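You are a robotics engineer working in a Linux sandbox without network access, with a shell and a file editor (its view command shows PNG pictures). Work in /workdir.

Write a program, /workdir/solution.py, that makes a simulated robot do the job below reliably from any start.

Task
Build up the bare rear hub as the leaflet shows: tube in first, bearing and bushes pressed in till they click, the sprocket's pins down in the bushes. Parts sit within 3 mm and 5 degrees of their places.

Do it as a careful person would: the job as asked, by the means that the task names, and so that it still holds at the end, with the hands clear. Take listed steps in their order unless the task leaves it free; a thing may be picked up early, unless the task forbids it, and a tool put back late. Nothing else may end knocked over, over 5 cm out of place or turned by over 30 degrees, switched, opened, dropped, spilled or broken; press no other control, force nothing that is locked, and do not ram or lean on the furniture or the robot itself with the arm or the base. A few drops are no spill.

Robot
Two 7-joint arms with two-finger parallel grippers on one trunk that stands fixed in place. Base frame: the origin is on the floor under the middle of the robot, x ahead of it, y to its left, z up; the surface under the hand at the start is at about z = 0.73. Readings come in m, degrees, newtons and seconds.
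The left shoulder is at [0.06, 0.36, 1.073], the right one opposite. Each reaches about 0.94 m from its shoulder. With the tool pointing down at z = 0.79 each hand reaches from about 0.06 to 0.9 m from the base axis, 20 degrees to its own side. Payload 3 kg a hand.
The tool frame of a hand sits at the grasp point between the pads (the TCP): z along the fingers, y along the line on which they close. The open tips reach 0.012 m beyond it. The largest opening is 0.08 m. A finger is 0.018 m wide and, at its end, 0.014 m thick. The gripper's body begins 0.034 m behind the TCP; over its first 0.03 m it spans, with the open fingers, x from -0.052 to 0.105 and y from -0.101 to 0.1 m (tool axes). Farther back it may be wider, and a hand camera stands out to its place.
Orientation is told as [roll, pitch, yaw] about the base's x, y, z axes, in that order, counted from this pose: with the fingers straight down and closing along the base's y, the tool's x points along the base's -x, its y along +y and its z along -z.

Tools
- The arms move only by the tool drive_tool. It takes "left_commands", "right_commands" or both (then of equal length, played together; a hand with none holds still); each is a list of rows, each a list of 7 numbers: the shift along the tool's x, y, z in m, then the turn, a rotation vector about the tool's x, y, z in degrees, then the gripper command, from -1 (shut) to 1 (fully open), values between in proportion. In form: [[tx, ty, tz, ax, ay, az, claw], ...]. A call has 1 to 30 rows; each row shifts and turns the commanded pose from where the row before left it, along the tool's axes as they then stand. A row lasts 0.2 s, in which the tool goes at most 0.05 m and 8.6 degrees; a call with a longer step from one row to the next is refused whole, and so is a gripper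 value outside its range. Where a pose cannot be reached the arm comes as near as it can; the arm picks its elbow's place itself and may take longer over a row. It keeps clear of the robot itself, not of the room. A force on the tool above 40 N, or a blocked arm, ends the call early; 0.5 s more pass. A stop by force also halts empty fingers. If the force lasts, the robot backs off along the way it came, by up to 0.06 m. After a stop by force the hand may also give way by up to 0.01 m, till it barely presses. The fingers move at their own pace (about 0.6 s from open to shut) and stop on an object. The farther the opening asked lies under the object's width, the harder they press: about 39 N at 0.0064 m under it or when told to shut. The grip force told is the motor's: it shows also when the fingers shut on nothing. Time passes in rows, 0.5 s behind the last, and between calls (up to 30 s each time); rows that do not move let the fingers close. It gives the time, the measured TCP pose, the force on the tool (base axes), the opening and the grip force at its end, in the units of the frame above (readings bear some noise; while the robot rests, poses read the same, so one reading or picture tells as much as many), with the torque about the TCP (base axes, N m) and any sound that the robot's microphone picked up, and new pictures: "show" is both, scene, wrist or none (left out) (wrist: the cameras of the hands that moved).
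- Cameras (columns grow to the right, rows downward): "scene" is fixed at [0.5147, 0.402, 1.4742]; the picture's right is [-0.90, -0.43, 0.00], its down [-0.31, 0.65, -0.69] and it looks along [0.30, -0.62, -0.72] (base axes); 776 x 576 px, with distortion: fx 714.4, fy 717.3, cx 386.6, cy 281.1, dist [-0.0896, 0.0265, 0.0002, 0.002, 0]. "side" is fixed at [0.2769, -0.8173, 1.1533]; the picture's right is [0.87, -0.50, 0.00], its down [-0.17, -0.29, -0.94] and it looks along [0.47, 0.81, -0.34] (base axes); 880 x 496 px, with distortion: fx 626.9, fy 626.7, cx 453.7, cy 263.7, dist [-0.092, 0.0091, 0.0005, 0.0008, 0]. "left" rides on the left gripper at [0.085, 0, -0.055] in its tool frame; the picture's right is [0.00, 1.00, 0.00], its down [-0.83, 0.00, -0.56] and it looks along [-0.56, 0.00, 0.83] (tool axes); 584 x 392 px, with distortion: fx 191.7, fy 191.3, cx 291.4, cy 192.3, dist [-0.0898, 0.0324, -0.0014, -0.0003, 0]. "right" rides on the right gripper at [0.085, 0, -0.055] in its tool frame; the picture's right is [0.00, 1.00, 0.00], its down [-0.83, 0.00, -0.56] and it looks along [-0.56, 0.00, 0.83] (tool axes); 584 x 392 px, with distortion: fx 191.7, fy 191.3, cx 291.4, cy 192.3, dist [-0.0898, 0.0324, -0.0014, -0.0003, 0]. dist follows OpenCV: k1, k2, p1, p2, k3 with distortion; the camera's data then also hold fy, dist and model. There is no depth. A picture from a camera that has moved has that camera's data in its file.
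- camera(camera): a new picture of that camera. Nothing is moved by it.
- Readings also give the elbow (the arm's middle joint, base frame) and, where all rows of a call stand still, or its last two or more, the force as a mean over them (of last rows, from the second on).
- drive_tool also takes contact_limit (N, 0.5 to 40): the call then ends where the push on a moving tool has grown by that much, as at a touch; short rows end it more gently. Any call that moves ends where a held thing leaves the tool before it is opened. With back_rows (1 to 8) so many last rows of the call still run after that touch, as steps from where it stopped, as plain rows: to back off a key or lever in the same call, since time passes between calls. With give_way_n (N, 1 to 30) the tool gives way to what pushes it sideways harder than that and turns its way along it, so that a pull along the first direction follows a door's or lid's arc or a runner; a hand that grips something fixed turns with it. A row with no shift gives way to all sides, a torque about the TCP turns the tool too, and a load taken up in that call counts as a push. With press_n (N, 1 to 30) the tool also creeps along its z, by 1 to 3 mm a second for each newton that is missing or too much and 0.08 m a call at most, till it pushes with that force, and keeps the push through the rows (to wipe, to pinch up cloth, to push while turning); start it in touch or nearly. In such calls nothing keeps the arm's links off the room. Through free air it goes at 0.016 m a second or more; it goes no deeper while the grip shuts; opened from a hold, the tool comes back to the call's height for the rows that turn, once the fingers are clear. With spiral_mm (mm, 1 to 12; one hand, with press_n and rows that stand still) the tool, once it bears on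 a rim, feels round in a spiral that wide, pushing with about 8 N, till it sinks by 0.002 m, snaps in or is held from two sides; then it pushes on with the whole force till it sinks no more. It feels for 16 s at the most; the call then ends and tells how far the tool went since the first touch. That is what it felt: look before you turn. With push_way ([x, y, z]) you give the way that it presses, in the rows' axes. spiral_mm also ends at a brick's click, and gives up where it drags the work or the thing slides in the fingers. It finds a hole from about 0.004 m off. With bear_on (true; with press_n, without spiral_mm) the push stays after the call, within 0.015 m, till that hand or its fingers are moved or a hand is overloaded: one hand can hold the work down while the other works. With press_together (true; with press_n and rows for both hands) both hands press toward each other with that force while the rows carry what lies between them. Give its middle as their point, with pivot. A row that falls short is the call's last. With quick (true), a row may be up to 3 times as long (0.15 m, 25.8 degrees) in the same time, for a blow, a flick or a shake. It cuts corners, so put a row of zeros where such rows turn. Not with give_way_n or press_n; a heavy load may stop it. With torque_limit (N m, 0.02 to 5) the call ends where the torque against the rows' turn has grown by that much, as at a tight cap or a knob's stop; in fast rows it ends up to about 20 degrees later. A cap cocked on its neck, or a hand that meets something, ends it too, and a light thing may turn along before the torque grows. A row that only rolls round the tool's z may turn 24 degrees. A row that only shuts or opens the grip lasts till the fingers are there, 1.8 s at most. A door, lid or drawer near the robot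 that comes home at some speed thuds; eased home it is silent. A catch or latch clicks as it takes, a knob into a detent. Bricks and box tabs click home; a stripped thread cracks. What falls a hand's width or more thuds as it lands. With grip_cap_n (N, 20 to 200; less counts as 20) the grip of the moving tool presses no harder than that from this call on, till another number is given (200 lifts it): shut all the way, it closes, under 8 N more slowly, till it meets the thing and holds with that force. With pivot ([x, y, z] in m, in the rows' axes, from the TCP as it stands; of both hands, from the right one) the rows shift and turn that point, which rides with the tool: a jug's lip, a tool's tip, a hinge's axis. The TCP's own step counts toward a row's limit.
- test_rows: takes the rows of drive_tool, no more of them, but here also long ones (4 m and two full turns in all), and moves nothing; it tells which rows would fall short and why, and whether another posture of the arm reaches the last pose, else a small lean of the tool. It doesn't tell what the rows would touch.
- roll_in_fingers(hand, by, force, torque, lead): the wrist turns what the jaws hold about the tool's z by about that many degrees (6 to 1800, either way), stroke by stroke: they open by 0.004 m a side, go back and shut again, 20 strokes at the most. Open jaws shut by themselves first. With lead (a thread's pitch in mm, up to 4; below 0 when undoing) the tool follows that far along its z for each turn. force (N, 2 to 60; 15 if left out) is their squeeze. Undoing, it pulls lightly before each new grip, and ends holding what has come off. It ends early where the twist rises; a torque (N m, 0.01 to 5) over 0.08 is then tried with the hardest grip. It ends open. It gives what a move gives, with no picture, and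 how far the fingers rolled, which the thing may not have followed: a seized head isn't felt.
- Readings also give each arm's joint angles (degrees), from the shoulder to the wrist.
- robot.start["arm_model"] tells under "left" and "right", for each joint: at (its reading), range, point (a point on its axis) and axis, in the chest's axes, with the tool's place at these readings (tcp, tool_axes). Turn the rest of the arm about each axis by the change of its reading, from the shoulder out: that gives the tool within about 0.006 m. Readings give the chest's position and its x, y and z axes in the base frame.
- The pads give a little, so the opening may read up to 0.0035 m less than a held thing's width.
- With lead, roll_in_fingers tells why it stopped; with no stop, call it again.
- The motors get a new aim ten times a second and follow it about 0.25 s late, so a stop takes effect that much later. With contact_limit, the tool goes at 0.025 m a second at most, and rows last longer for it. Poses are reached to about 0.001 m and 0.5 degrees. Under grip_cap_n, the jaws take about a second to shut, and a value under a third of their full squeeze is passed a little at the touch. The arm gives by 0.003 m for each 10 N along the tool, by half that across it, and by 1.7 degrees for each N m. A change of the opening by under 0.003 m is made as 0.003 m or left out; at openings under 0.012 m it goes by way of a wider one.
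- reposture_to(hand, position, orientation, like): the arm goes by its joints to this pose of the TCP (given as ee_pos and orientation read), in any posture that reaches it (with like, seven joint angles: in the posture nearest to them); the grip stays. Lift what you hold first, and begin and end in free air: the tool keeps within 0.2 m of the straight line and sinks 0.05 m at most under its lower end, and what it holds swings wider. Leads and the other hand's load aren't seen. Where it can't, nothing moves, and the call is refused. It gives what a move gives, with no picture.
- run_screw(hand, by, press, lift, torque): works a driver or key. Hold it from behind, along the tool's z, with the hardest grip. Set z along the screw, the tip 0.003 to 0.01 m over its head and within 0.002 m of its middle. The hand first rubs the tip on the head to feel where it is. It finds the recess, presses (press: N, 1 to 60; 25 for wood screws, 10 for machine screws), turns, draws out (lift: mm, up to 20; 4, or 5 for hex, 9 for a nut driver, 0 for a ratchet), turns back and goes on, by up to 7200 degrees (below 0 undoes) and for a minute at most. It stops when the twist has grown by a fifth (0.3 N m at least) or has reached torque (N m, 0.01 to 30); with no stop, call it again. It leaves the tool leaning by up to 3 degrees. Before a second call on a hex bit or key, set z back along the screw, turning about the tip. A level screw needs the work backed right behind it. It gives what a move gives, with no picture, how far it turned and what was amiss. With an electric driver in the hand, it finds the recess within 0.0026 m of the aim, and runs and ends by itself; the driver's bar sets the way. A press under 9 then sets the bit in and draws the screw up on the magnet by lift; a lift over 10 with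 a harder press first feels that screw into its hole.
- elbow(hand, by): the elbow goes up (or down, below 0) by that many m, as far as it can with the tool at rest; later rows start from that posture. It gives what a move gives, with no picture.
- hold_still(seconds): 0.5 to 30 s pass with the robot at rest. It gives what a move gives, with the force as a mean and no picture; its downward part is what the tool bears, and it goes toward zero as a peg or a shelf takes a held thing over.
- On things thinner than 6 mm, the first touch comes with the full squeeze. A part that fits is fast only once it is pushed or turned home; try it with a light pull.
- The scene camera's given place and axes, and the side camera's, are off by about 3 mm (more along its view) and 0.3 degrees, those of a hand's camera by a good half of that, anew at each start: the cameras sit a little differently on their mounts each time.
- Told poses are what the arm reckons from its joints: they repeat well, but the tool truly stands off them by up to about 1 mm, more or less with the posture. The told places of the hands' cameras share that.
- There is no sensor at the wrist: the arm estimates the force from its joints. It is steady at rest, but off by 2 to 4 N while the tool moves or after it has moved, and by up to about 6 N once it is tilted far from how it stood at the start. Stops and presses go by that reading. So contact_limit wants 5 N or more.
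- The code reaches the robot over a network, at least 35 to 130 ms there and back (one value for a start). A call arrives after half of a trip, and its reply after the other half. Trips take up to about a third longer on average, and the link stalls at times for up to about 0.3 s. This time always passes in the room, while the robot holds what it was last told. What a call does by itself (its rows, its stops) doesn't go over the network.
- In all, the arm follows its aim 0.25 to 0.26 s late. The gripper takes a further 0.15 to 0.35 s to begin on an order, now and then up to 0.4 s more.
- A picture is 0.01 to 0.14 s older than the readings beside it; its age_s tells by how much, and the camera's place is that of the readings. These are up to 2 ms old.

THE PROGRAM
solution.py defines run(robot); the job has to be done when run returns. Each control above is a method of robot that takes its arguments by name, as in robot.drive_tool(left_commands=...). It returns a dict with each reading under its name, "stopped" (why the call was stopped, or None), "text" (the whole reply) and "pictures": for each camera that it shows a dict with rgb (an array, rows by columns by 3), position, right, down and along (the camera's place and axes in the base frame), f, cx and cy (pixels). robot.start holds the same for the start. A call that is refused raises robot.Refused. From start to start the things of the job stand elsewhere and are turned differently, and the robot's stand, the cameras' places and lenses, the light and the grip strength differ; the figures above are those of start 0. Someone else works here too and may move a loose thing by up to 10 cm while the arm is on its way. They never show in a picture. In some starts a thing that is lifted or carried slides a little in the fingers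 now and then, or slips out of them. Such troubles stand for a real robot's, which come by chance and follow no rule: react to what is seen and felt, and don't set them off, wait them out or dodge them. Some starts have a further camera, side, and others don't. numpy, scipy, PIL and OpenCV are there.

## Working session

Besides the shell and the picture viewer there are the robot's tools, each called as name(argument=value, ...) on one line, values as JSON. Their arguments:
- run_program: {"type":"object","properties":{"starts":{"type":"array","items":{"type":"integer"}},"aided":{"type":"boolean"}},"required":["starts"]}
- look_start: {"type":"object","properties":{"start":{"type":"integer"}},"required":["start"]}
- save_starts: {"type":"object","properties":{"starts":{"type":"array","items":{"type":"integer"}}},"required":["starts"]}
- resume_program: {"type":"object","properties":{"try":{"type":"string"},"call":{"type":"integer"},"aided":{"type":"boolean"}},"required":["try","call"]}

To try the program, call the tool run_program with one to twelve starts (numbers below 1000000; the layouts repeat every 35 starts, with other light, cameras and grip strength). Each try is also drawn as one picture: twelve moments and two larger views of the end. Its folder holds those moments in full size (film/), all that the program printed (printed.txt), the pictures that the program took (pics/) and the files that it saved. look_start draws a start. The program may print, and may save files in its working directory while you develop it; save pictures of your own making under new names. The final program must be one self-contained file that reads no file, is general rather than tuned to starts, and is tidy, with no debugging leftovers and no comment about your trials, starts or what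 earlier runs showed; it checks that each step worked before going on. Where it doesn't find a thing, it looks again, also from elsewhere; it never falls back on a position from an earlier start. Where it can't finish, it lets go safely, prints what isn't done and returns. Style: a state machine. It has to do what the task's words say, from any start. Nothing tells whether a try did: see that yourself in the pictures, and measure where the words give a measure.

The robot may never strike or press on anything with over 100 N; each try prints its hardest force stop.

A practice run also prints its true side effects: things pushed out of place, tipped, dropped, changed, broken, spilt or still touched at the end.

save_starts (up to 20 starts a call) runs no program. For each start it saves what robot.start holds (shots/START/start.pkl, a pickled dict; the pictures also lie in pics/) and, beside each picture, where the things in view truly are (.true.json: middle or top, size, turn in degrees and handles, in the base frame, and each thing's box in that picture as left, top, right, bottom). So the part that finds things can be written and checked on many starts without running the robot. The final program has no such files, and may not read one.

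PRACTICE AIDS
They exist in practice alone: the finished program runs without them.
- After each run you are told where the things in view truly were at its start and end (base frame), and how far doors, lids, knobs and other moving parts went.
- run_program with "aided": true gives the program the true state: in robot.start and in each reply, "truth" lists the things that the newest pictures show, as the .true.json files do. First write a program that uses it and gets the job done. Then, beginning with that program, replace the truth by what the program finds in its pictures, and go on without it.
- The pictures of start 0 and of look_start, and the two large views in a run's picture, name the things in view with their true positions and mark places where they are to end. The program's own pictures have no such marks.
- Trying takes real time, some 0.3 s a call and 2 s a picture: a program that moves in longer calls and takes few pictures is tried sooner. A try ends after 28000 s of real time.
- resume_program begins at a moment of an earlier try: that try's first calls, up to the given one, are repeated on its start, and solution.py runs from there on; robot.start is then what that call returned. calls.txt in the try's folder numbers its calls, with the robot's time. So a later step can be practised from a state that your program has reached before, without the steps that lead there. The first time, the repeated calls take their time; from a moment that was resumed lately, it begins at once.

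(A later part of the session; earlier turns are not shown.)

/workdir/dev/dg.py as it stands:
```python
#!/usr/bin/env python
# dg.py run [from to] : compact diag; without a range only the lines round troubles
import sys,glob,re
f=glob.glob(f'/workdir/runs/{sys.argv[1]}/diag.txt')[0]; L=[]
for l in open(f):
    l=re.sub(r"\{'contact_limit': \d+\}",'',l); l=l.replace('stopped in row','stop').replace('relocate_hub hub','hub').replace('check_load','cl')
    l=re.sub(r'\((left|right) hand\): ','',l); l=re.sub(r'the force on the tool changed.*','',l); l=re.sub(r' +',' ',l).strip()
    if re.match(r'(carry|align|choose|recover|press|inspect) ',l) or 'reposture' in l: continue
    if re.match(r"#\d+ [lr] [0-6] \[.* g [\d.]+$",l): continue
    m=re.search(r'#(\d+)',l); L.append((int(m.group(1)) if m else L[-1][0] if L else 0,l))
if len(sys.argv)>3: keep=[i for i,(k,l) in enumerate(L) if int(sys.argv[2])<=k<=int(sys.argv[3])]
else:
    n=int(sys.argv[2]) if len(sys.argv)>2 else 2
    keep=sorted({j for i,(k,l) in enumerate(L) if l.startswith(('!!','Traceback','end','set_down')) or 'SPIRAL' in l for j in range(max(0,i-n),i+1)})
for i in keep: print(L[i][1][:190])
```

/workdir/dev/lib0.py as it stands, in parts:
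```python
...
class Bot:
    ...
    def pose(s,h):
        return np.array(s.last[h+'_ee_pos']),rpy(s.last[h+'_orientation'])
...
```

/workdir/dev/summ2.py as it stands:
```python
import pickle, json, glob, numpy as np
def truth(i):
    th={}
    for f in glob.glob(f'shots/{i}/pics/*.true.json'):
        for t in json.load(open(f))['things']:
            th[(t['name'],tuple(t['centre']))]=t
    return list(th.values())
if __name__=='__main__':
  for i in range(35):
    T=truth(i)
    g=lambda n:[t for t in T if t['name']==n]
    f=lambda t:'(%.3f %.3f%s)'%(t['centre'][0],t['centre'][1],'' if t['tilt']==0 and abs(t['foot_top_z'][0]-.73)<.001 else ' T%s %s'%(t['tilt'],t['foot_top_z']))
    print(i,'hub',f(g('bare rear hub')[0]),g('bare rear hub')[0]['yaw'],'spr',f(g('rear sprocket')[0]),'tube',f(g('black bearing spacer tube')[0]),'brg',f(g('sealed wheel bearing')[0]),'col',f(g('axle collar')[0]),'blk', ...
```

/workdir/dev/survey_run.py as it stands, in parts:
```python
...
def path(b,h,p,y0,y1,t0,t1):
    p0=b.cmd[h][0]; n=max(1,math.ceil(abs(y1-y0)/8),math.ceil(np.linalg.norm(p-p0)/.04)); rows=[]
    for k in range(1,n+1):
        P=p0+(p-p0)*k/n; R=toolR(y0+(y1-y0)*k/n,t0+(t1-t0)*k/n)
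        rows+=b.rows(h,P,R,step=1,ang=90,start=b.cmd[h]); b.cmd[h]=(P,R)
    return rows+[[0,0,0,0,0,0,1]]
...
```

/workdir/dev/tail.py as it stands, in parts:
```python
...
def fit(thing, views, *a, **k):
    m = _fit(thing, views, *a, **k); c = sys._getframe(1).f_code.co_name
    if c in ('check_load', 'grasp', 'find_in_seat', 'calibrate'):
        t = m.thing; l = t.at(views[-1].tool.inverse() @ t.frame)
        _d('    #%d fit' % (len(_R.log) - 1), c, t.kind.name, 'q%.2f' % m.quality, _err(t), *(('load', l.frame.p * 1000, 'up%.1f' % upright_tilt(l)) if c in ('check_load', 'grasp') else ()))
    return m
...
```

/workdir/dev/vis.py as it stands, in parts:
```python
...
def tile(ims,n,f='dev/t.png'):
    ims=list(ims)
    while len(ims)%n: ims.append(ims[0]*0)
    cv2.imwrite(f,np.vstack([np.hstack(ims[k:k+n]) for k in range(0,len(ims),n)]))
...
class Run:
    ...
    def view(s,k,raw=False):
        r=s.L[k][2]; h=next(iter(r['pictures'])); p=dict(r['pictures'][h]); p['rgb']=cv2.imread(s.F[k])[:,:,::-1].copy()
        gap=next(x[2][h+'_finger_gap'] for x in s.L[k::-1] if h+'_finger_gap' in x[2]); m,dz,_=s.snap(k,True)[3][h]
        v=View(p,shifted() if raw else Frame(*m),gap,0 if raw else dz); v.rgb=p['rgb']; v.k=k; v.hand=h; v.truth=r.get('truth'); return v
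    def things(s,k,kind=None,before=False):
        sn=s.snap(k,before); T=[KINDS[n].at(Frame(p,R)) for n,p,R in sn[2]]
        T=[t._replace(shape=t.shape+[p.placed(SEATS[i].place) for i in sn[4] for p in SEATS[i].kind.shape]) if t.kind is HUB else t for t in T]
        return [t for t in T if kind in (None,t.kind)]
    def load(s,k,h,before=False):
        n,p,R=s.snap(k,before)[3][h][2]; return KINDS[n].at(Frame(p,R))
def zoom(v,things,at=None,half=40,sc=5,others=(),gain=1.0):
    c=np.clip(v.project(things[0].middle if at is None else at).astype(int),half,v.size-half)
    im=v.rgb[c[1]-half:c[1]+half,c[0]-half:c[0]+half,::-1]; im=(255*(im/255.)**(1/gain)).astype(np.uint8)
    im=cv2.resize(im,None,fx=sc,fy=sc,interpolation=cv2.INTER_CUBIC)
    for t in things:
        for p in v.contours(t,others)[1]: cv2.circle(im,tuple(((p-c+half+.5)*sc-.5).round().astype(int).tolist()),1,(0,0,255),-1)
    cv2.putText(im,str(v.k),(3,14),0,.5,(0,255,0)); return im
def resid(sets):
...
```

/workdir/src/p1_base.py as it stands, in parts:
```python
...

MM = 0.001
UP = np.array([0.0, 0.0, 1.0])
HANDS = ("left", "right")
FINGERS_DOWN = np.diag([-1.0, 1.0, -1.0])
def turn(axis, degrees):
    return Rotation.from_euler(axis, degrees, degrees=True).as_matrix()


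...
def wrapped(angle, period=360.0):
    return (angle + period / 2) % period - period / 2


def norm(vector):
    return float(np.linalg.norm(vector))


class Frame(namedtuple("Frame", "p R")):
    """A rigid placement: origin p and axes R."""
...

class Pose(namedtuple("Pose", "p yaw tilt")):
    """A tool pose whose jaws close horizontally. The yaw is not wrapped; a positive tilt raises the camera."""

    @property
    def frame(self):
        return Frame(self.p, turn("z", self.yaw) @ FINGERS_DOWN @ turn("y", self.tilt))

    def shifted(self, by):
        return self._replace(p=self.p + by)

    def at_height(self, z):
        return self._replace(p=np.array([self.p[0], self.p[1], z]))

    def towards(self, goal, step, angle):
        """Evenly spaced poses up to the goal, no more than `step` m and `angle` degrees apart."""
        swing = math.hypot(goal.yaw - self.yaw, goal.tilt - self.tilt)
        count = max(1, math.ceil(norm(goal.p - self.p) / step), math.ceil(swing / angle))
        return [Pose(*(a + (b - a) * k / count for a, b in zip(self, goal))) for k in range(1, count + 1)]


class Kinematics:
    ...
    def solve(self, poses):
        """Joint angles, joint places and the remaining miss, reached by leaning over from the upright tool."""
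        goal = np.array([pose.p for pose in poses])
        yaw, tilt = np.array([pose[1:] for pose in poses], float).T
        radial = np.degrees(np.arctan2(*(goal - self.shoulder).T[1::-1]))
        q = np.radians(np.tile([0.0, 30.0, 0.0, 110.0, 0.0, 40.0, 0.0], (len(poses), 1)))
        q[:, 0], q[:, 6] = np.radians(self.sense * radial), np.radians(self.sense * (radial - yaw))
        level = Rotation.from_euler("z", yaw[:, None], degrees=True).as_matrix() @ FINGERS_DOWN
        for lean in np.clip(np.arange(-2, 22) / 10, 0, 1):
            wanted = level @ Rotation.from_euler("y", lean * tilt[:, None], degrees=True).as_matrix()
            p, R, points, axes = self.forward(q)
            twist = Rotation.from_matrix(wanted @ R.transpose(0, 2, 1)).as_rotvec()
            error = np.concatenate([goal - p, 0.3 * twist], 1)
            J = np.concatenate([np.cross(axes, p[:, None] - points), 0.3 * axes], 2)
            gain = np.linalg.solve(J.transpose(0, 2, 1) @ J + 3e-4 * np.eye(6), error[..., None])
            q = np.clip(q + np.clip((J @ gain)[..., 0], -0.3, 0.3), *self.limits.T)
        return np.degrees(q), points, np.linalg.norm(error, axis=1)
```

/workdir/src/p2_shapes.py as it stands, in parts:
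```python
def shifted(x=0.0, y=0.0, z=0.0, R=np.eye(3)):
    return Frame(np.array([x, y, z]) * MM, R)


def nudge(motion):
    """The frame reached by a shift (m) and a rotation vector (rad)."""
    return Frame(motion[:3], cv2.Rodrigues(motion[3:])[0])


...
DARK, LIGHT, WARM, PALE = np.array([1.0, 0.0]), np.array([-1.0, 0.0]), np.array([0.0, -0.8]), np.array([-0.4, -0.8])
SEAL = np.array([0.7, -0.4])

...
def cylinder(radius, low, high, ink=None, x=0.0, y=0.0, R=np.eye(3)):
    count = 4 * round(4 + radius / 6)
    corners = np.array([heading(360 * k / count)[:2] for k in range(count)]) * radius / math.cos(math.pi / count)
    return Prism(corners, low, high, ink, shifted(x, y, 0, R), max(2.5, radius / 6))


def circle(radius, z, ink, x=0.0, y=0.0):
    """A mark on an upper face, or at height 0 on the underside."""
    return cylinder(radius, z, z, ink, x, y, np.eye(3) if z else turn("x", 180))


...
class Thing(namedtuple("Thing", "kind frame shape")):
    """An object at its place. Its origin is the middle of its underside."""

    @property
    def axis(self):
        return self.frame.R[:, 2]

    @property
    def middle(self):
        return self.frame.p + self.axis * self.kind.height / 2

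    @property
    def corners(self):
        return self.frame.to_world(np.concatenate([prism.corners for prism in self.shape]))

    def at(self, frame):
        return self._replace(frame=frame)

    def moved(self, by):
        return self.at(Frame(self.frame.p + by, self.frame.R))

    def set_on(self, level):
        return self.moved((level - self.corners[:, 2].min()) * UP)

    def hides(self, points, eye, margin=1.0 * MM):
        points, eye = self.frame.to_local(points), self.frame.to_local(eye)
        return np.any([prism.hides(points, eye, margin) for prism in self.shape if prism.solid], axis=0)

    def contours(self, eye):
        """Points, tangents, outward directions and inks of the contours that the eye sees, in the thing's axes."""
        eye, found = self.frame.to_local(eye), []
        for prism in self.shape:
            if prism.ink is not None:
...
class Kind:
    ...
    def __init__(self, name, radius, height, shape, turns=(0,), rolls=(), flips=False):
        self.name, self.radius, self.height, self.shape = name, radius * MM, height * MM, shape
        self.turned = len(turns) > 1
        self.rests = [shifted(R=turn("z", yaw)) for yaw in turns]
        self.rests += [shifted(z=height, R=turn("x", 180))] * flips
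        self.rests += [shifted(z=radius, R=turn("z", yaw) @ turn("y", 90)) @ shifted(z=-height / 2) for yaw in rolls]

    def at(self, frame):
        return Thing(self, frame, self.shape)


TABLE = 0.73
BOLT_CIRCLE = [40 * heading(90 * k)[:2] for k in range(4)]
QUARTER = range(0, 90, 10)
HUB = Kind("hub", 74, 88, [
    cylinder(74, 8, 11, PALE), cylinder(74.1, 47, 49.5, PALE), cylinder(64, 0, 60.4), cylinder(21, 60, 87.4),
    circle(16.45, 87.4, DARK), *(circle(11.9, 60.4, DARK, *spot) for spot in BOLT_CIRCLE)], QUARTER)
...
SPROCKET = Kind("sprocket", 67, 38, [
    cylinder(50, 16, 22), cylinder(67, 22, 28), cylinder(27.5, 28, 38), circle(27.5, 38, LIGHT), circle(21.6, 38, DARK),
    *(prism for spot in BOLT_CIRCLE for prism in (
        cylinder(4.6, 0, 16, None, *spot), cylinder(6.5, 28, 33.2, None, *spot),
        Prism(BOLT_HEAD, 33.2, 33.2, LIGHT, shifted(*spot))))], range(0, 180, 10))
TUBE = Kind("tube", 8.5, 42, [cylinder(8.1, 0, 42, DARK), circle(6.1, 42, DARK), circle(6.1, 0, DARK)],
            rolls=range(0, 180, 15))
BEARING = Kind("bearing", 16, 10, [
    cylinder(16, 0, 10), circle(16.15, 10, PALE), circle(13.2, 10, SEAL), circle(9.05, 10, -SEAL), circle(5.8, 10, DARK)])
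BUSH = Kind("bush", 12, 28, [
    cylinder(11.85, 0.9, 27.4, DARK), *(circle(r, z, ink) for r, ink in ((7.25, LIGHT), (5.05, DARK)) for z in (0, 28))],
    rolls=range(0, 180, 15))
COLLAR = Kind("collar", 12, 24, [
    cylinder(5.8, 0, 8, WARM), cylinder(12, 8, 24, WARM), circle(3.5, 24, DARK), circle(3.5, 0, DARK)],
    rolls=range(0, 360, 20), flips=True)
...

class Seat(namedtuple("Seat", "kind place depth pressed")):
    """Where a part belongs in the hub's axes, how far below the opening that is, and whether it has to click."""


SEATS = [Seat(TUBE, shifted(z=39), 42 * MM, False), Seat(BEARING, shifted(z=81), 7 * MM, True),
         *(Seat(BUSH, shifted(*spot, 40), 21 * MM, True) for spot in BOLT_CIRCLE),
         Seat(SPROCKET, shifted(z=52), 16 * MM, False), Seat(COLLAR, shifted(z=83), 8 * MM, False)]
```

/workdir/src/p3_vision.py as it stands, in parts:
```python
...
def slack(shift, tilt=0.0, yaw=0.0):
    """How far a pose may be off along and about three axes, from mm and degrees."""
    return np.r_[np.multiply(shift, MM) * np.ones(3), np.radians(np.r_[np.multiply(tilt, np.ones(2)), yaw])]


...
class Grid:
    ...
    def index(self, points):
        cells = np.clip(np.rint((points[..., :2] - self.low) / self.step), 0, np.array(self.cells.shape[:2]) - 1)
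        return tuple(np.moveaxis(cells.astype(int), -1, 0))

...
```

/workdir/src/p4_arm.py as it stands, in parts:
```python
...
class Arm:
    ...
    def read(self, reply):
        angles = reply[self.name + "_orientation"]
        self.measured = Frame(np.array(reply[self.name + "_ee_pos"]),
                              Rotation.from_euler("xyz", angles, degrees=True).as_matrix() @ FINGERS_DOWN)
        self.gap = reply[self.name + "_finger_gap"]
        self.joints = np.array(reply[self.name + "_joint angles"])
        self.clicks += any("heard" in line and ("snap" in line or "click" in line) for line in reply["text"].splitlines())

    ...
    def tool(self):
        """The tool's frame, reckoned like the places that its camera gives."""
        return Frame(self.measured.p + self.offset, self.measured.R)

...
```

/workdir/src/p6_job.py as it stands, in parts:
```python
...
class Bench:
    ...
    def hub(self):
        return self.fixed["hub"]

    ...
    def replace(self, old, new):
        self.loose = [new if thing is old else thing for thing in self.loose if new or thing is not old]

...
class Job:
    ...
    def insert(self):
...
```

```bash
cd /workdir && python dev/dg.py 011_start9 262 420 | grep -v "hub q\|^lea" | cut -c1-130 | head -50; cat > dev/t5.py <<'E'
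from vis import *
r=Run('011_start11'); v=r.view(46); hub=r.things(46,HUB)[0]; t=TUBE.at(hub.frame@SEATS[0].place); t=t._replace(shape=t.shape[1:2])
ims=[zoom(v,[t],t.middle+.021*UP,30,6),zoom(v,[],t.middle+.021*UP,30,6,gain=1.5)]
r=Run('011_start5'); v=r.view(24); t=r.things(24,TUBE,True)[0]; ims+=[zoom(v,[t],None,30,6),zoom(v,[],t.middle,30,6,gain=1.5)]
v=r.view(192); t=r.load(190,'right'); t=t.at(v.tool@t.frame); ims+=[zoom(v,[t],None,60,3)]
v=r.view(195); t=r.load(190,'right'); t=t.at(v.tool@t.frame); ims+=[zoom(v,[t],None,60,3)]
v=r.view(201); t=r.load(190,'right'); t=t.at(v.tool@t.frame); ims+=[zoom(v,[t],None,60,3)]
r=Run('011_start12'); v=r.view(251); ims+=[zoom(v,r.things(251,HUB),None,180,1)]
tile(ims,4)
E
python dev/t5.py
```

```text
#262 relocate sprocket q0.90 [ 613.8 -170.8 749.1] err[ 0.8 -1.8 0.1] tilt0
#264 r 12 [ 612.8 -169.3 771.9] F [3.1, 0.7, 2.8] g 0.0797
#266 fit grasp sprocket q0.86 err[ 0.2 -1.1 0. ] tilt0 load [-10.4 0.6 43. ] up15.0
#269 elbow [-10.2, 25.2, 25.8, 115.9, -26.8, 28.6, -150.2]
#270 fit cl sprocket q0.71 err[ 1. -1.3 0.3] tilt0 load [-10.4 0.5 43. ] up15.0
#270 fit cl sprocket q0.71 err[ 1. -1.3 0.3] tilt0 load [-10.3 0.5 43. ] up15.0
#273 fit cl sprocket q0.79 err[ 0.3 -1.9 -0.3] tilt0 load [-10.4 0.5 43. ] up15.0
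#273 fit cl sprocket q0.79 err[ 0.4 -1.9 -0.3] tilt0 load [-10.3 0.5 43. ] up15.0
insert #273 t747 right reach16.0 y184 t15
#277 r 19 [ 786.9 -184.3 825.4] F [1.0, 0.7, -3.7] g 0.0548
INS sprocket depth 15.0/16.0 off [ 0.3 -0.1] spin -0.0
#278 fit cl sprocket q0.81 err[ 0.3 -1.6 -0.2] tilt0 load [-10.4 0.5 43. ] up15.0
#278 fit cl sprocket q0.81 err[ 0.3 -1.6 -0.2] tilt0 load [-10.4 0.5 43. ] up15.1
#282 fit find_in_seat sprocket q0.82 err[ 0.4 -1.6 -0.1] tilt0
!! Setback('the collar is out of reach')
survey #282 t764 right
!! Setback('the collar is not in sight')
survey #294 t802 right
!! Setback('the collar is out of reach')
survey #304 t845 right
!! Setback('the collar is out of reach')
survey #314 t893 right
approach #325 t942 right collar [ 708.7 -387.6 742.1] c33.8 y203 t-30 [ 0. 0. 83.]
#328 relocate collar q0.59 [ 710.7 -384. 742. ] err[-0.3 -3. -0. ] tilt90
grasp #328 t956 right collar [ 710.7 -384. 742. ] c31.4 y64 t-30 [ 0. 0. 83.]
#330 elbow [9.5, 31.1, -18.5, 108.4, 56.8, 46.6, -112.1]
#332 relocate collar q0.47 [ 710.3 -383.8 742.1] err[-0.7 -2.8 0.1] tilt90
#334 r 12 [ 707.5 -389.6 745.3] F [-0.8, -0.9, 4.6] g 0.0478
#336 fit grasp collar q0.27 err[-0.1 -1.4 0.3] tilt90 load [-16.2 0.6 14.8] up59.9
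#339 fit cl collar q0.34 err[ 0.6 -2.5 2.4] tilt0 load [-16.1 0.7 14.9] up59.9
#339 fit cl collar q0.53 err[ 0.5 -2.1 -0.2] tilt0 load [-18.7 0.5 15.5] up61.7
#342 fit cl collar q0.48 err[ 0.3 -2.4 3.4] tilt1 load [-18.6 0.5 15.8] up61.7
#342 fit cl collar q0.56 err[ 0.4 -2.3 0.4] tilt1 load [-21.3 0.3 17.1] up61.9
insert #342 t984 right reach8.0 y120 t62
#346 r 11 [ 786. -180.5 844.5] F [4.1, -0.4, 2.1] g 0.0227 stop 6
#347 r 2 {'press_n': 10, 'spiral_mm': 3} [ 783.1 -181.4 838.5] F [6.6, 0.3, 2.9] g 0.0227 stop 2 it sank and bears again, or is he
INS collar depth 4.6/8.0 off [-1.2 2.7] SPIRAL
#348 fit cl collar q0.49 err[ 0.7 -3. 3.5] tilt1 load [-18.6 0.4 15.7] up61.7
#348 fit cl collar q0.59 err[ 1. -3. 0.6] tilt1 load [-21.1 0.2 17.3] up61.4
give_up #349 t1006 right
end t1006 calls 350 sim 733.0
```

View /workdir/dev/t.png

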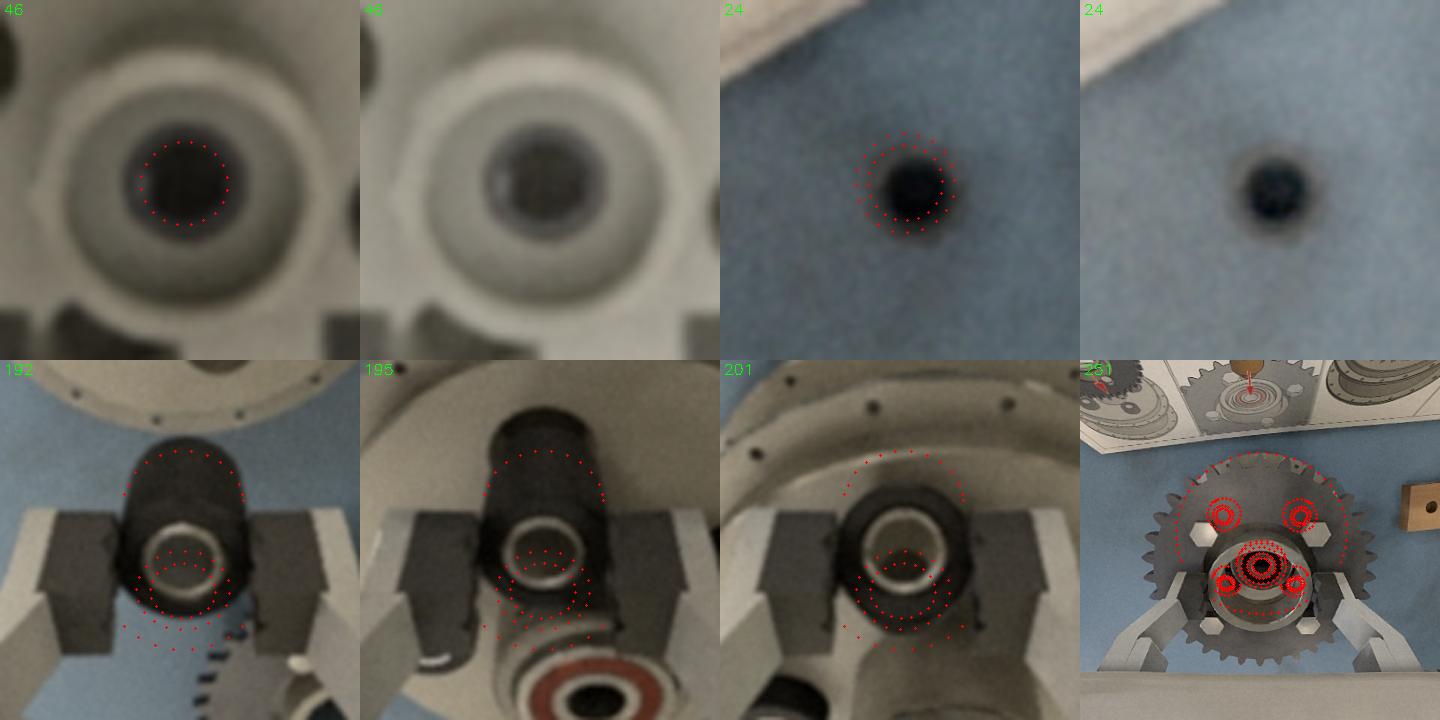

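```bash
cd /workdir && cat > dev/t5.py <<'E'
from vis import *
import re
a=[];b=[]
for s in (11,5,0,1,7,8,12,20):
    r=Run('011_start%d/'%s); D=open(r.d+'/diag.txt').read()
    k=int(re.search(r'#(\d+) fit find_in_seat tube',D).group(1)); k0=int(re.search(r'#(\d+) fit calibrate',D).group(1))
    for kk,o in ((k0,a),(k,b)):
        v=r.view(kk); hub=r.things(kk,HUB)[0]; o.append(zoom(v,[],hub.frame.p+.081*UP,30,3,gain=1.3))
tile(a+b,8)
E
python dev/t5.py
```

```text
Traceback (most recent call last):
  File "/workdir/dev/t5.py", line 5, in <module>
    r=Run('011_start%d/'%s); D=open(r.d+'/diag.txt').read()
  File "/workdir/dev/vis.py", line 46, in __init__
    s.d=glob.glob(f'/workdir/runs/{name}*')[0]; s.L=pickle.load(open(s.d+'/log.pkl','rb')); s.S=pickle.load(open(s.d+'/snaps.pkl','rb'))
                                                                ~~~~^^^^^^^^^^^^^^^^^^^^^
FileNotFoundError: [Errno 2] No such file or directory: '/workdir/runs/011_start11/film/log.pkl'
```

View /workdir/dev/t.png

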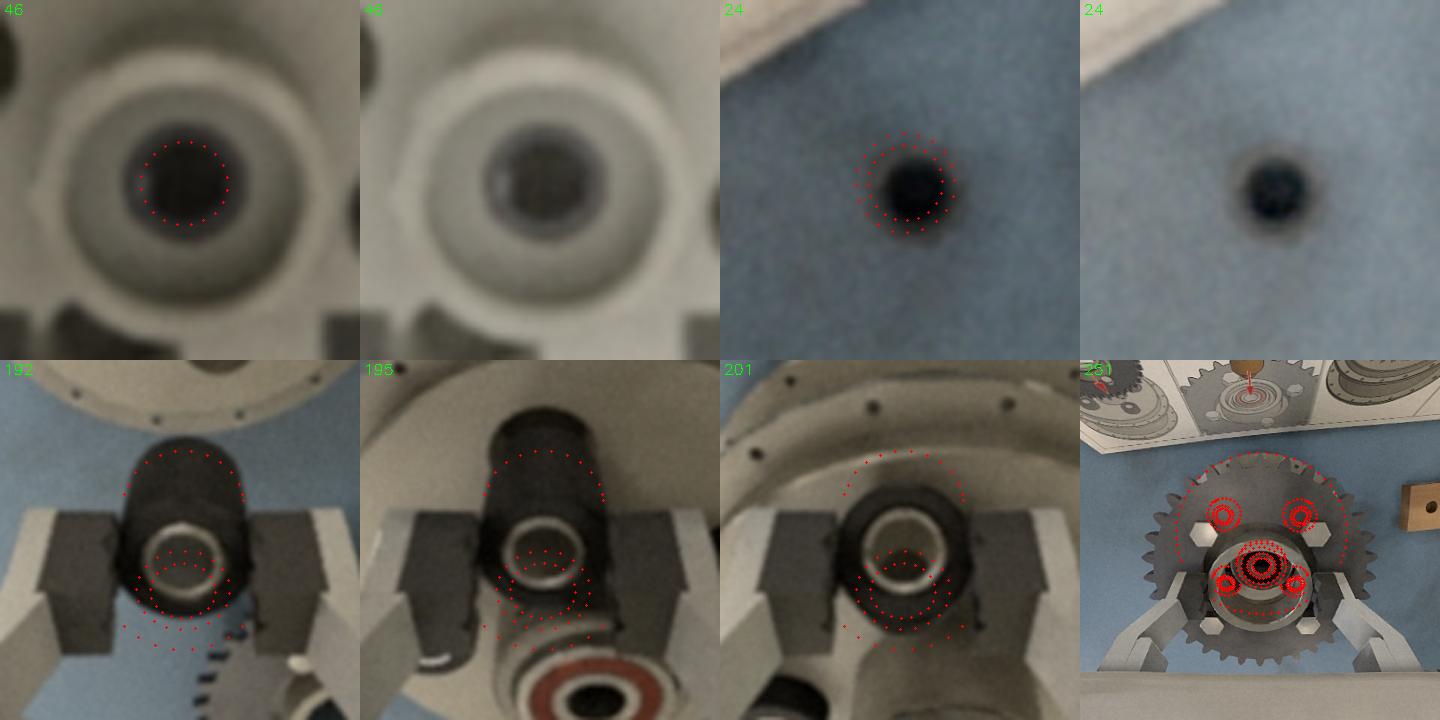

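```bash
cd /workdir && sed -i "s|s.d=glob.glob(f'/workdir/runs/{name}\*')\[0\]|s.d=f'/workdir/runs/{name}'|" dev/vis.py && sed -i "s|011_start%d/|011_start%d|" dev/t5.py && python dev/t5.py && echo ok
```

```text
ok
```

View /workdir/dev/t.png

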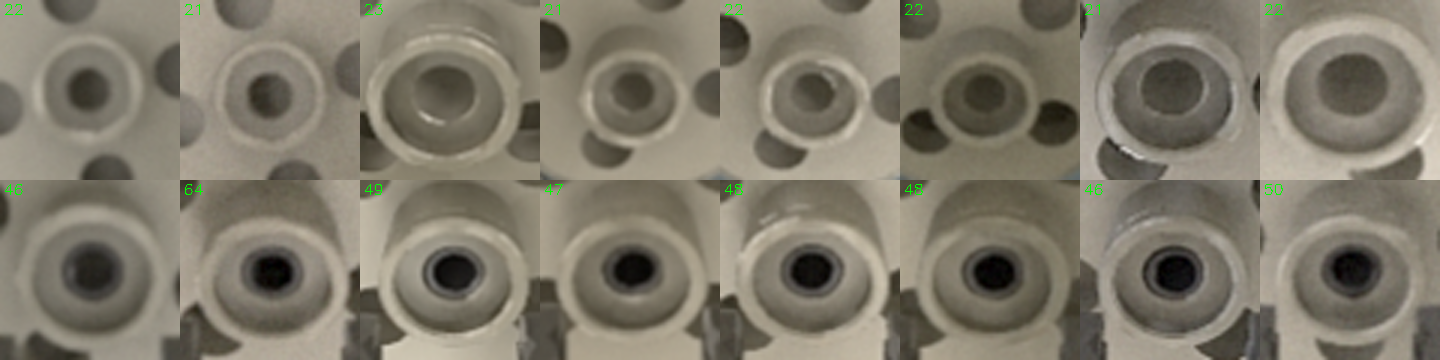

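```bash
cd /workdir && cat > dev/t5.py <<'E'
from vis import *
r=Run('011_start9'); ims=[]
print([(x['name'],np.round(x['centre'],3).tolist(),x.get('tilt'),x.get('turn')) for x in r.L[0][2]['truth'] if 'collar' in x['name'] or 'block' in x['name']])
for k in (328,332):
    v=r.view(k); t=r.things(k,COLLAR,True)[0]; ims+=[zoom(v,[t],None,90,2),zoom(v,[t],None,30,6)]
for k in (336,339,342,348):
    v=r.view(k); t=r.load(k,'right'); t=t.at(v.tool@t.frame); ims+=[zoom(v,[t],None,45,4)]
tile(ims,4)
E
python dev/t5.py; cat dev/t_plan.py | head -20; ls shots | wc -l
```

```text
[('axle collar', [0.711, -0.381, 0.742], 90, None), ('collar block', [0.755, -0.341, 0.737], 0, None)]
from vis import *
exec(''.join(open(f).read() for f in sorted(glob.glob('/workdir/src/p[45]*.py'))))
from summ2 import truth
def world(i):
    T=truth(i); out=[]; K={k.name:k for k in (HUB,SPROCKET,TUBE,BEARING,BUSH,COLLAR,BLOCK)}
    for t in T:
        k=K.get(t['name'].split()[-1])
        if k: out.append(k.at(Frame(np.array([*t['centre'][:2],.73]),turn('z',t['yaw']+(0 if k is BLOCK else 45)))))
    return out
LEAF={0:(.942,-.15,0),9:(.889,-.152,0),20:(.807,-.096,-45)}
if __name__=='__main__':
  print(len(hand_points(.04)),len(hand_points(.04,.03)))
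  for i in map(int,sys.argv[1:]):
    W=world(i); hub=[t for t in W if t.kind is HUB][0]; blk=[t for t in W if t.kind is BLOCK]
    lf=LEAF.get(i) or ((blk[0].frame.p[0] if blk else .825)+.114,hub.frame.p[1],0); W.append(LEAFLET.at(Frame(np.array([lf[0],lf[1],.73]),turn('z',lf[2]))))
    rob=types.SimpleNamespace(start=pickle.load(open(f'shots/{i}/start.pkl','rb'))); arms=[Arm(rob,h) for h in HANDS]; t0=time.time(); line=[]
    for kind in (TUBE,BEARING,BUSH,SPROCKET,COLLAR):
        for seat in [s for s in SEATS if s.kind is kind]:
            best=None
            for th in [t for t in W if t.kind is kind]:
35
```

View /workdir/dev/t.png

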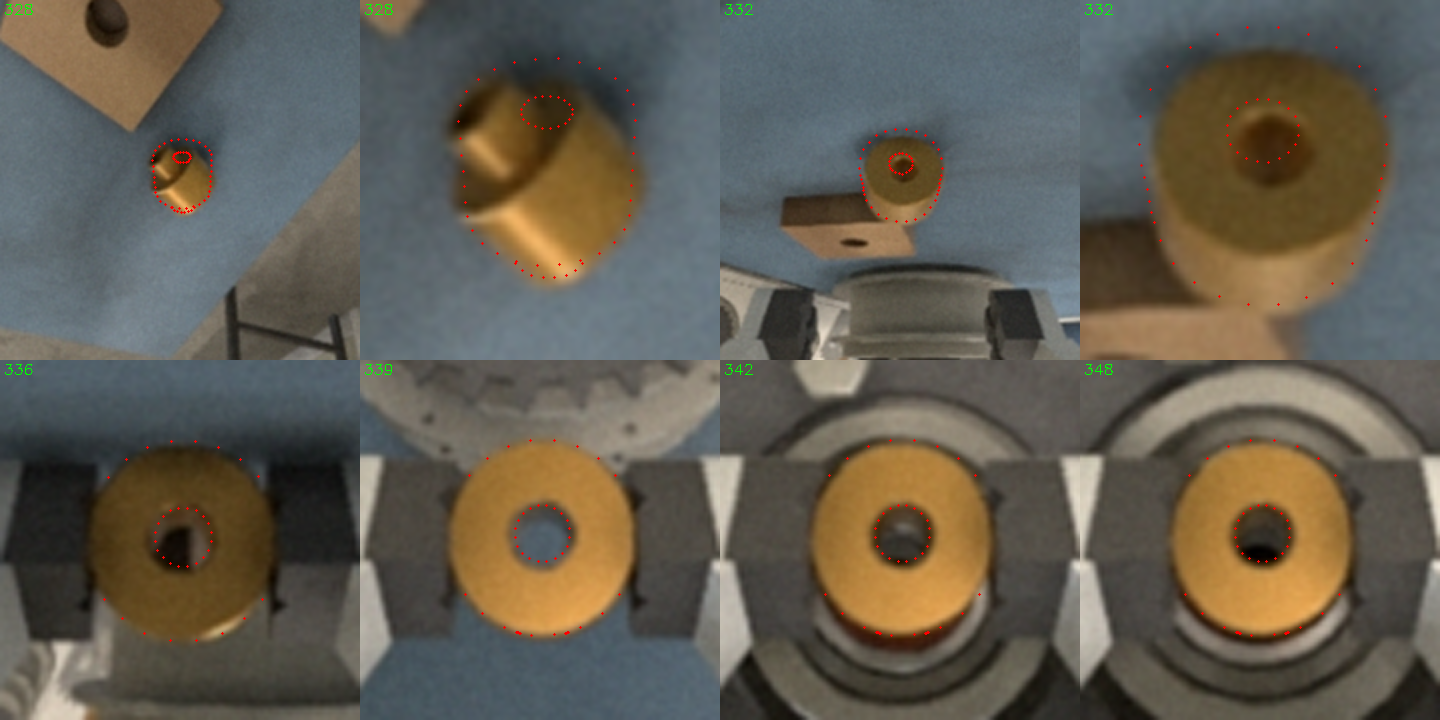

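```bash
cd /workdir && cat dev/summ2.py; python - <<'E'
import sys; sys.path.insert(0,'dev')
import json,glob
for i in range(35):
    T={}
    for f in glob.glob(f'shots/{i}/pics/*.true.json'):
        d=json.load(open(f)); d=d if isinstance(d,list) else d.get('things',d)
        for t in d: T[(t['name'],tuple(round(x,2) for x in t.get('centre',[0])))]=t
    odd=[(n,c,t.get('tilt')) for (n,c),t in T.items() if t.get('tilt')]
    print(i,odd,end=' | ')
E
```

```text
import pickle, json, glob, numpy as np
def truth(i):
    th={}
    for f in glob.glob(f'shots/{i}/pics/*.true.json'):
        for t in json.load(open(f))['things']:
            th[(t['name'],tuple(t['centre']))]=t
    return list(th.values())
if __name__=='__main__':
  for i in range(35):
    T=truth(i)
    g=lambda n:[t for t in T if t['name']==n]
    f=lambda t:'(%.3f %.3f%s)'%(t['centre'][0],t['centre'][1],'' if t['tilt']==0 and abs(t['foot_top_z'][0]-.73)<.001 else ' T%s %s'%(t['tilt'],t['foot_top_z']))
    print(i,'hub',f(g('bare rear hub')[0]),g('bare rear hub')[0]['yaw'],'spr',f(g('rear sprocket')[0]),'tube',f(g('black bearing spacer tube')[0]),'brg',f(g('sealed wheel bearing')[0]),'col',f(g('axle collar')[0]),'blk',[f(t) for t in g('collar block')],'bush',*[f(t) for t in g('rubber cush bush')],[f(t) for t in g('rear hub leaflet')])
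0 [] | 1 [] | 2 [] | 3 [] | 4 [] | 5 [] | 6 [] | 7 [] | 8 [] | 9 [('axle collar', (0.71, -0.38, 0.74), 90)] | 10 [] | 11 [] | 12 [] | 13 [] | 14 [] | 15 [] | 16 [] | 17 [] | 18 [] | 19 [] | 20 [] | 21 [] | 22 [] | 23 [] | 24 [] | 25 [] | 26 [] | 27 [] | 28 [] | 29 [] | 30 [] | 31 [] | 32 [] | 33 [] | 34 [] | 
```

```bash
cd /workdir && cat > dev/t6.py <<'E'
from vis import *
import re
runs=[Run('011_start%d'%s) for s in (0,1,5,7,8,9,10,11,12,20)]
def sets(kind,pat):
    out=[]
    for r in runs:
        D=open(r.d+'/diag.txt').read()
        for m in re.finditer(pat%kind.name,D):
            k=int(m.group(1)); v=r.view(k)
            if 'reloc' in pat:
                tr=[x for x in v.truth if x['name'].split()[-1]==kind.name]
                T=r.things(k,kind,True)
                if not tr or not T or tr[0]['tilt']: continue
                t=kind.at(Frame(np.r_[tr[0]['centre'][:2],TABLE],np.eye(3))); out.append((t,v,'w'))
            elif 'check' in pat:
                try: t=r.load(k,v.hand,True)
                except Exception: continue
                out.append((t.at(v.tool@t.frame),v,'h'))
    return list({(id(v.rgb) if 0 else (v.k,round(v.frame.p[0],5))):(t,v,w) for t,v,w in out}.values())
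def ev(kind,S,shape):
    q=[];R=[]
    for t,v,w in S:
        t=t._replace(shape=shape); m=fit(t,[v],slack((3,3,.3)) if w=='w' else slack(.7,0,0)); q.append(m.quality); R.append((m.thing,[v],()))
    return np.percentile(q,[0,10,50,90])*100,R
W=sets(TUBE,r'#(\d+) relocate %s'); H=sets(TUBE,r'#(\d+) fit check_load %s'); print(len(W),len(H))
for ink in ((1,0),(1,-.8),(1,-1.3),(.7,-1.3),(1.5,-1.5)):
  for g in (1,2):
    sh=[cylinder(8.1,0,42,np.array(ink)),circle(6.1,42,g*DARK),circle(6.1,0,g*DARK)]
    a,Ra=ev(TUBE,W,sh); b,Rb=ev(TUBE,H,sh); print(ink,g,a,b)
sh=[cylinder(8.1,0,42,np.array((1,-.8))),circle(6.1,42,2*DARK),circle(6.1,0,2*DARK)]
resid(ev(TUBE,W,sh)[1]); resid(ev(TUBE,H,sh)[1])
W=sets(COLLAR,r'#(\d+) relocate %s'); H=sets(COLLAR,r'#(\d+) fit check_load %s'); print(len(W),len(H))
for S in (W,H):
    a,R=ev(COLLAR,S,COLLAR.shape); print(a); resid(R)
E
python dev/t6.py
```

```text
22 30
(1, 0) 1 [ 0.  32.1 45.6 79.7] [40.5 43.2 50.9 76.2]
(1, 0) 2 [ 0.  32.1 45.6 79.7] [40.5 43.2 50.9 76.2]
(1, -0.8) 1 [ 0.  43.3 59.2 79.6] [40.3 41.8 49.6 76.3]
(1, -0.8) 2 [ 0.  43.3 59.2 79.6] [40.3 41.8 49.6 76.3]
(1, -1.3) 1 [ 0.  50.  67.8 79. ] [39.7 41.  48.1 76.2]
(1, -1.3) 2 [ 0.  50.  67.8 79. ] [39.7 41.  48.1 76.2]
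(0.7, -1.3) 1 [ 0.  50.6 67.4 77.7] [37.9 39.6 43.9 76.4]
(0.7, -1.3) 2 [ 0.  50.6 67.4 77.7] [37.9 39.6 43.9 76.4]
(1.5, -1.5) 1 [ 0.  42.8 63.8 79.3] [41.6 42.6 50.  76.2]
(1.5, -1.5) 2 [ 0.  42.8 63.8 79.3] [41.6 42.6 50.  76.2]
   r8.10/z42.0hi +0.02~0.54 94% n329
   r6.10/z42.0 -0.05~0.37 93% n420
   r8.10/z42.0lo +0.01~0.20 98% n91
   r8.10/z42.0side -0.18~0.26 96% n340
   r8.10/z42.0lo -0.05~0.28 61% n273
   r8.10/z42.0side -0.01~0.23 52% n351
   r8.10/z42.0hi +0.12~0.11 96% n201
   r6.10/z42.0 -0.09~0.19 97% n600
12 18
[64.  65.  76.2 82.5]
   r12.00/z24.0hi -0.15~0.11 100% n228
   r3.50/z24.0 +0.13~0.22 100% n240
   r12.00/z24.0lo -0.36~0.12 93% n60
   r12.00/z24.0side -0.57~0.46 86% n72
[38.1 50.9 57.9 65.5]
   r12.00/z24.0lo -0.41~0.28 92% n151
   r12.00/z24.0hi -0.21~0.22 100% n165
   r3.50/z24.0 +0.19~0.12 97% n360
   r12.00/z24.0side -0.08~0.08 100% n24
```

```bash
cd /workdir && cat dev/ed.py && cat > dev/e1.py <<'E'
from ed import *
# ---- p1
cut(P1,'class Pose(','    def shifted(self, by):','''class Pose(namedtuple("Pose", "p yaw tilt roll", defaults=[0.0])):
    """A tool pose. The yaw is not wrapped, a positive tilt raises the camera, and without roll the jaws close level."""

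    @classmethod
    def of(cls, frame, near_yaw):
        spin, roll, tilt = Rotation.from_matrix(FINGERS_DOWN @ frame.R).as_euler("ZXY", degrees=True)
        return cls(frame.p, near_yaw + wrapped(-spin - near_yaw), tilt, roll)

    @property
    def frame(self):
        return Frame(self.p, FINGERS_DOWN @ turn("ZXY", [-self.yaw, self.roll, self.tilt]))

''')
sub(P1,'swing = math.hypot(goal.yaw - self.yaw, goal.tilt - self.tilt)','swing = math.hypot(goal.yaw - self.yaw, goal.tilt - self.tilt) + abs(goal.roll - self.roll)')
sub(P1,'yaw, tilt = np.array(','yaw, tilt, roll = np.array(')
sub(P1,'''        level = Rotation.from_euler("z", yaw[:, None], degrees=True).as_matrix() @ FINGERS_DOWN
''','')
sub(P1,'wanted = level @ Rotation.from_euler("y", lean * tilt[:, None], degrees=True).as_matrix()','wanted = FINGERS_DOWN @ turn("ZXY", np.c_[-yaw, lean * roll, lean * tilt])')
# ---- p2
sub(P2,'''SEAL = np.array([0.7, -0.4])''','''SEAL, STEEL = np.array([0.7, -0.4]), np.array([1.0, -1.1])''')
sub(P2,'''[cylinder(8.1, 0, 42, DARK), circle(6.1, 42, DARK), circle(6.1, 0, DARK)]''','''[cylinder(8.1, 0, 42, STEEL), circle(6.1, 42, 2 * DARK), circle(6.1, 0, 2 * DARK)]''')
sub(P2,'''cylinder(5.8, 0, 8, WARM), cylinder(12, 8, 24, WARM), circle(3.5, 24, DARK), circle(3.5, 0, DARK)''','''cylinder(5.7, 0, 8.3, WARM), cylinder(11.8, 8.3, 24, WARM), circle(3.65, 24, DARK), circle(3.65, 0, DARK)''')
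sub(P2,'''    def at(self, frame):
        return self._replace(frame=frame)
''','''    @property
    def level(self):
        return self.corners[:, 2].min()

    @property
    def standing(self):
        return abs(self.axis[2]) > 0.5

    @property
    def lean(self):
        """The rotation vector by which it is off standing straight or lying level."""
        straight = self.axis * (UP if self.standing else 1 - UP)
        hinge = np.cross(straight, self.axis) / norm(straight)
        return hinge * math.asin(norm(hinge)) / max(norm(hinge), 1e-9)

    @property
    def on_table(self):
        return norm(self.lean) < math.radians(4) and self.level < TABLE + 5 * MM

    def at(self, frame):
        return self._replace(frame=frame)
''')
sub(P2,'''    def set_on(self, level):
        return self.moved((level - self.corners[:, 2].min()) * UP)
''','''    def swung(self, rotation, pivot):
        return self.at(nudge(np.r_[pivot, rotation]) @ self.moved(-pivot).frame)

    def set_on(self, level):
        return self.moved((level - self.level) * UP)

    def settled(self):
        return self.swung(-self.lean, self.middle).set_on(TABLE) if self.on_table else self
''')
sub(P2,'''TABLE = 0.73
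BOLT''','''BOLT''')
sub(P1,'''MM = 0.001
''','''MM = 0.001
TABLE = 0.73
''')
sub(P2,'''circle(9.05, 10, -SEAL), circle(5.8, 10, DARK)])''','''circle(9.05, 10, -SEAL), circle(5.8, 10, DARK)])''')
sub(P2,'''    def at(self, frame):
        return Thing(self, frame, self.shape)
''','''    def at(self, frame):
        return Thing(self, frame, self.shape)

    def attitudes(self):
        """Evenly spread ways in which it may lie when it has fallen on something."""
        step, most = (12, 48) if self.turned else (18, 180 if self.flips else 90)
        return [turn("yz", [tilt, yaw]) for tilt in range(0, most + 1, step) for yaw in
                np.linspace(0, 360, max(1, round(360 / step * math.sin(math.radians(tilt)))), endpoint=False)]
''')
sub(P2,'''        self.turned = len(turns) > 1
''','''        self.turned, self.flips = len(turns) > 1, flips
''')
sub(P2,'''class Seat(namedtuple("Seat", "kind place depth pressed")):
    """Where a part belongs in the hub's axes, how far below the opening that is, and whether it has to click."""
''','''class Seat(namedtuple("Seat", "kind place depth entry pressed")):
    """A part's place in the hub's axes, its depth there and the depth from which it stays in, and if it clicks."""
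''')
cut(P2,'SEATS = [',None,'''SEATS = [Seat(TUBE, shifted(z=39), 42 * MM, 9 * MM, False),
         Seat(BEARING, shifted(z=81), 7 * MM, 3 * MM, True),
         *(Seat(BUSH, shifted(*spot, 40), 21 * MM, 6 * MM, True) for spot in BOLT_CIRCLE),
         Seat(SPROCKET, shifted(z=52), 16 * MM, 8 * MM, False),
         Seat(COLLAR, shifted(z=83), 8 * MM, 3.5 * MM, False)]
''')
E
cat > dev/ed.py <<'E'
P1,P2,P3,P4,P5,P6=(f'/workdir/src/{n}.py' for n in ('p1_base','p2_shapes','p3_vision','p4_arm','p5_plan','p6_job'))
def sub(f,a,b):
    s=open(f).read(); assert s.count(a)==1,(s.count(a),a[:80]); open(f,'w').write(s.replace(a,b))
def cut(f,a,b,new):
    s=open(f).read(); assert s.count(a)==1,(s.count(a),a[:80]); i=s.index(a); j=len(s) if b is None else s.index(b,i+1); open(f,'w').write(s[:i]+new+s[j:])
E
mkdir -p old && cp -r src old/src_011 && python dev/e1.py && python -c "
import sys; sys.path.insert(0,'dev')
from vis import *
p=Pose(np.zeros(3),200,25); print(abs(p.frame.R-turn('z',200)@FINGERS_DOWN@turn('y',25)).max(), Pose.of(Pose(np.zeros(3),200,25,7).frame,170)); print([len(k.attitudes()) for k in (TUBE,COLLAR,SPROCKET)])
t=BUSH.at(Frame(np.array([.7,0,.732]),turn('yz',[3,40]))); print(t.lean*57.3,t.on_table,t.settled().frame)"
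```

```text
def sub(f,a,b):
    f='/workdir/'+f; s=open(f).read(); assert s.count(a)==1,(f,s.count(a),a); open(f,'w').write(s.replace(a,b))
def cut(f,a,b,new):
    """replace from the start of a up to (not including) b; b=None: to the end"""
    f='/workdir/'+f; s=open(f).read(); assert s.count(a)==1,(f,s.count(a),a); i=s.index(a); j=len(s) if b is None else s.index(b,i+len(a)); open(f,'w').write(s[:i]+new+s[j:])
P1,P2,P3,P4,P5,P6=['src/'+n for n in 'p1_base.py p2_shapes.py p3_vision.py p4_arm.py p5_plan.py p6_job.py'.split()]
1.1102230246251565e-16 Pose(p=array([0., 0., 0.]), yaw=np.float64(200.0), tilt=np.float64(25.00000000000001), roll=np.float64(7.00000000000001))
[74, 128, 59]
[-1.9  2.3  0. ] True Frame(p=array([0.7, 0. , 0.7]), R=array([[ 0.8, -0.6, -0. ],
       [ 0.6,  0.8, -0. ],
       [ 0. ,  0. ,  1. ]]))
```

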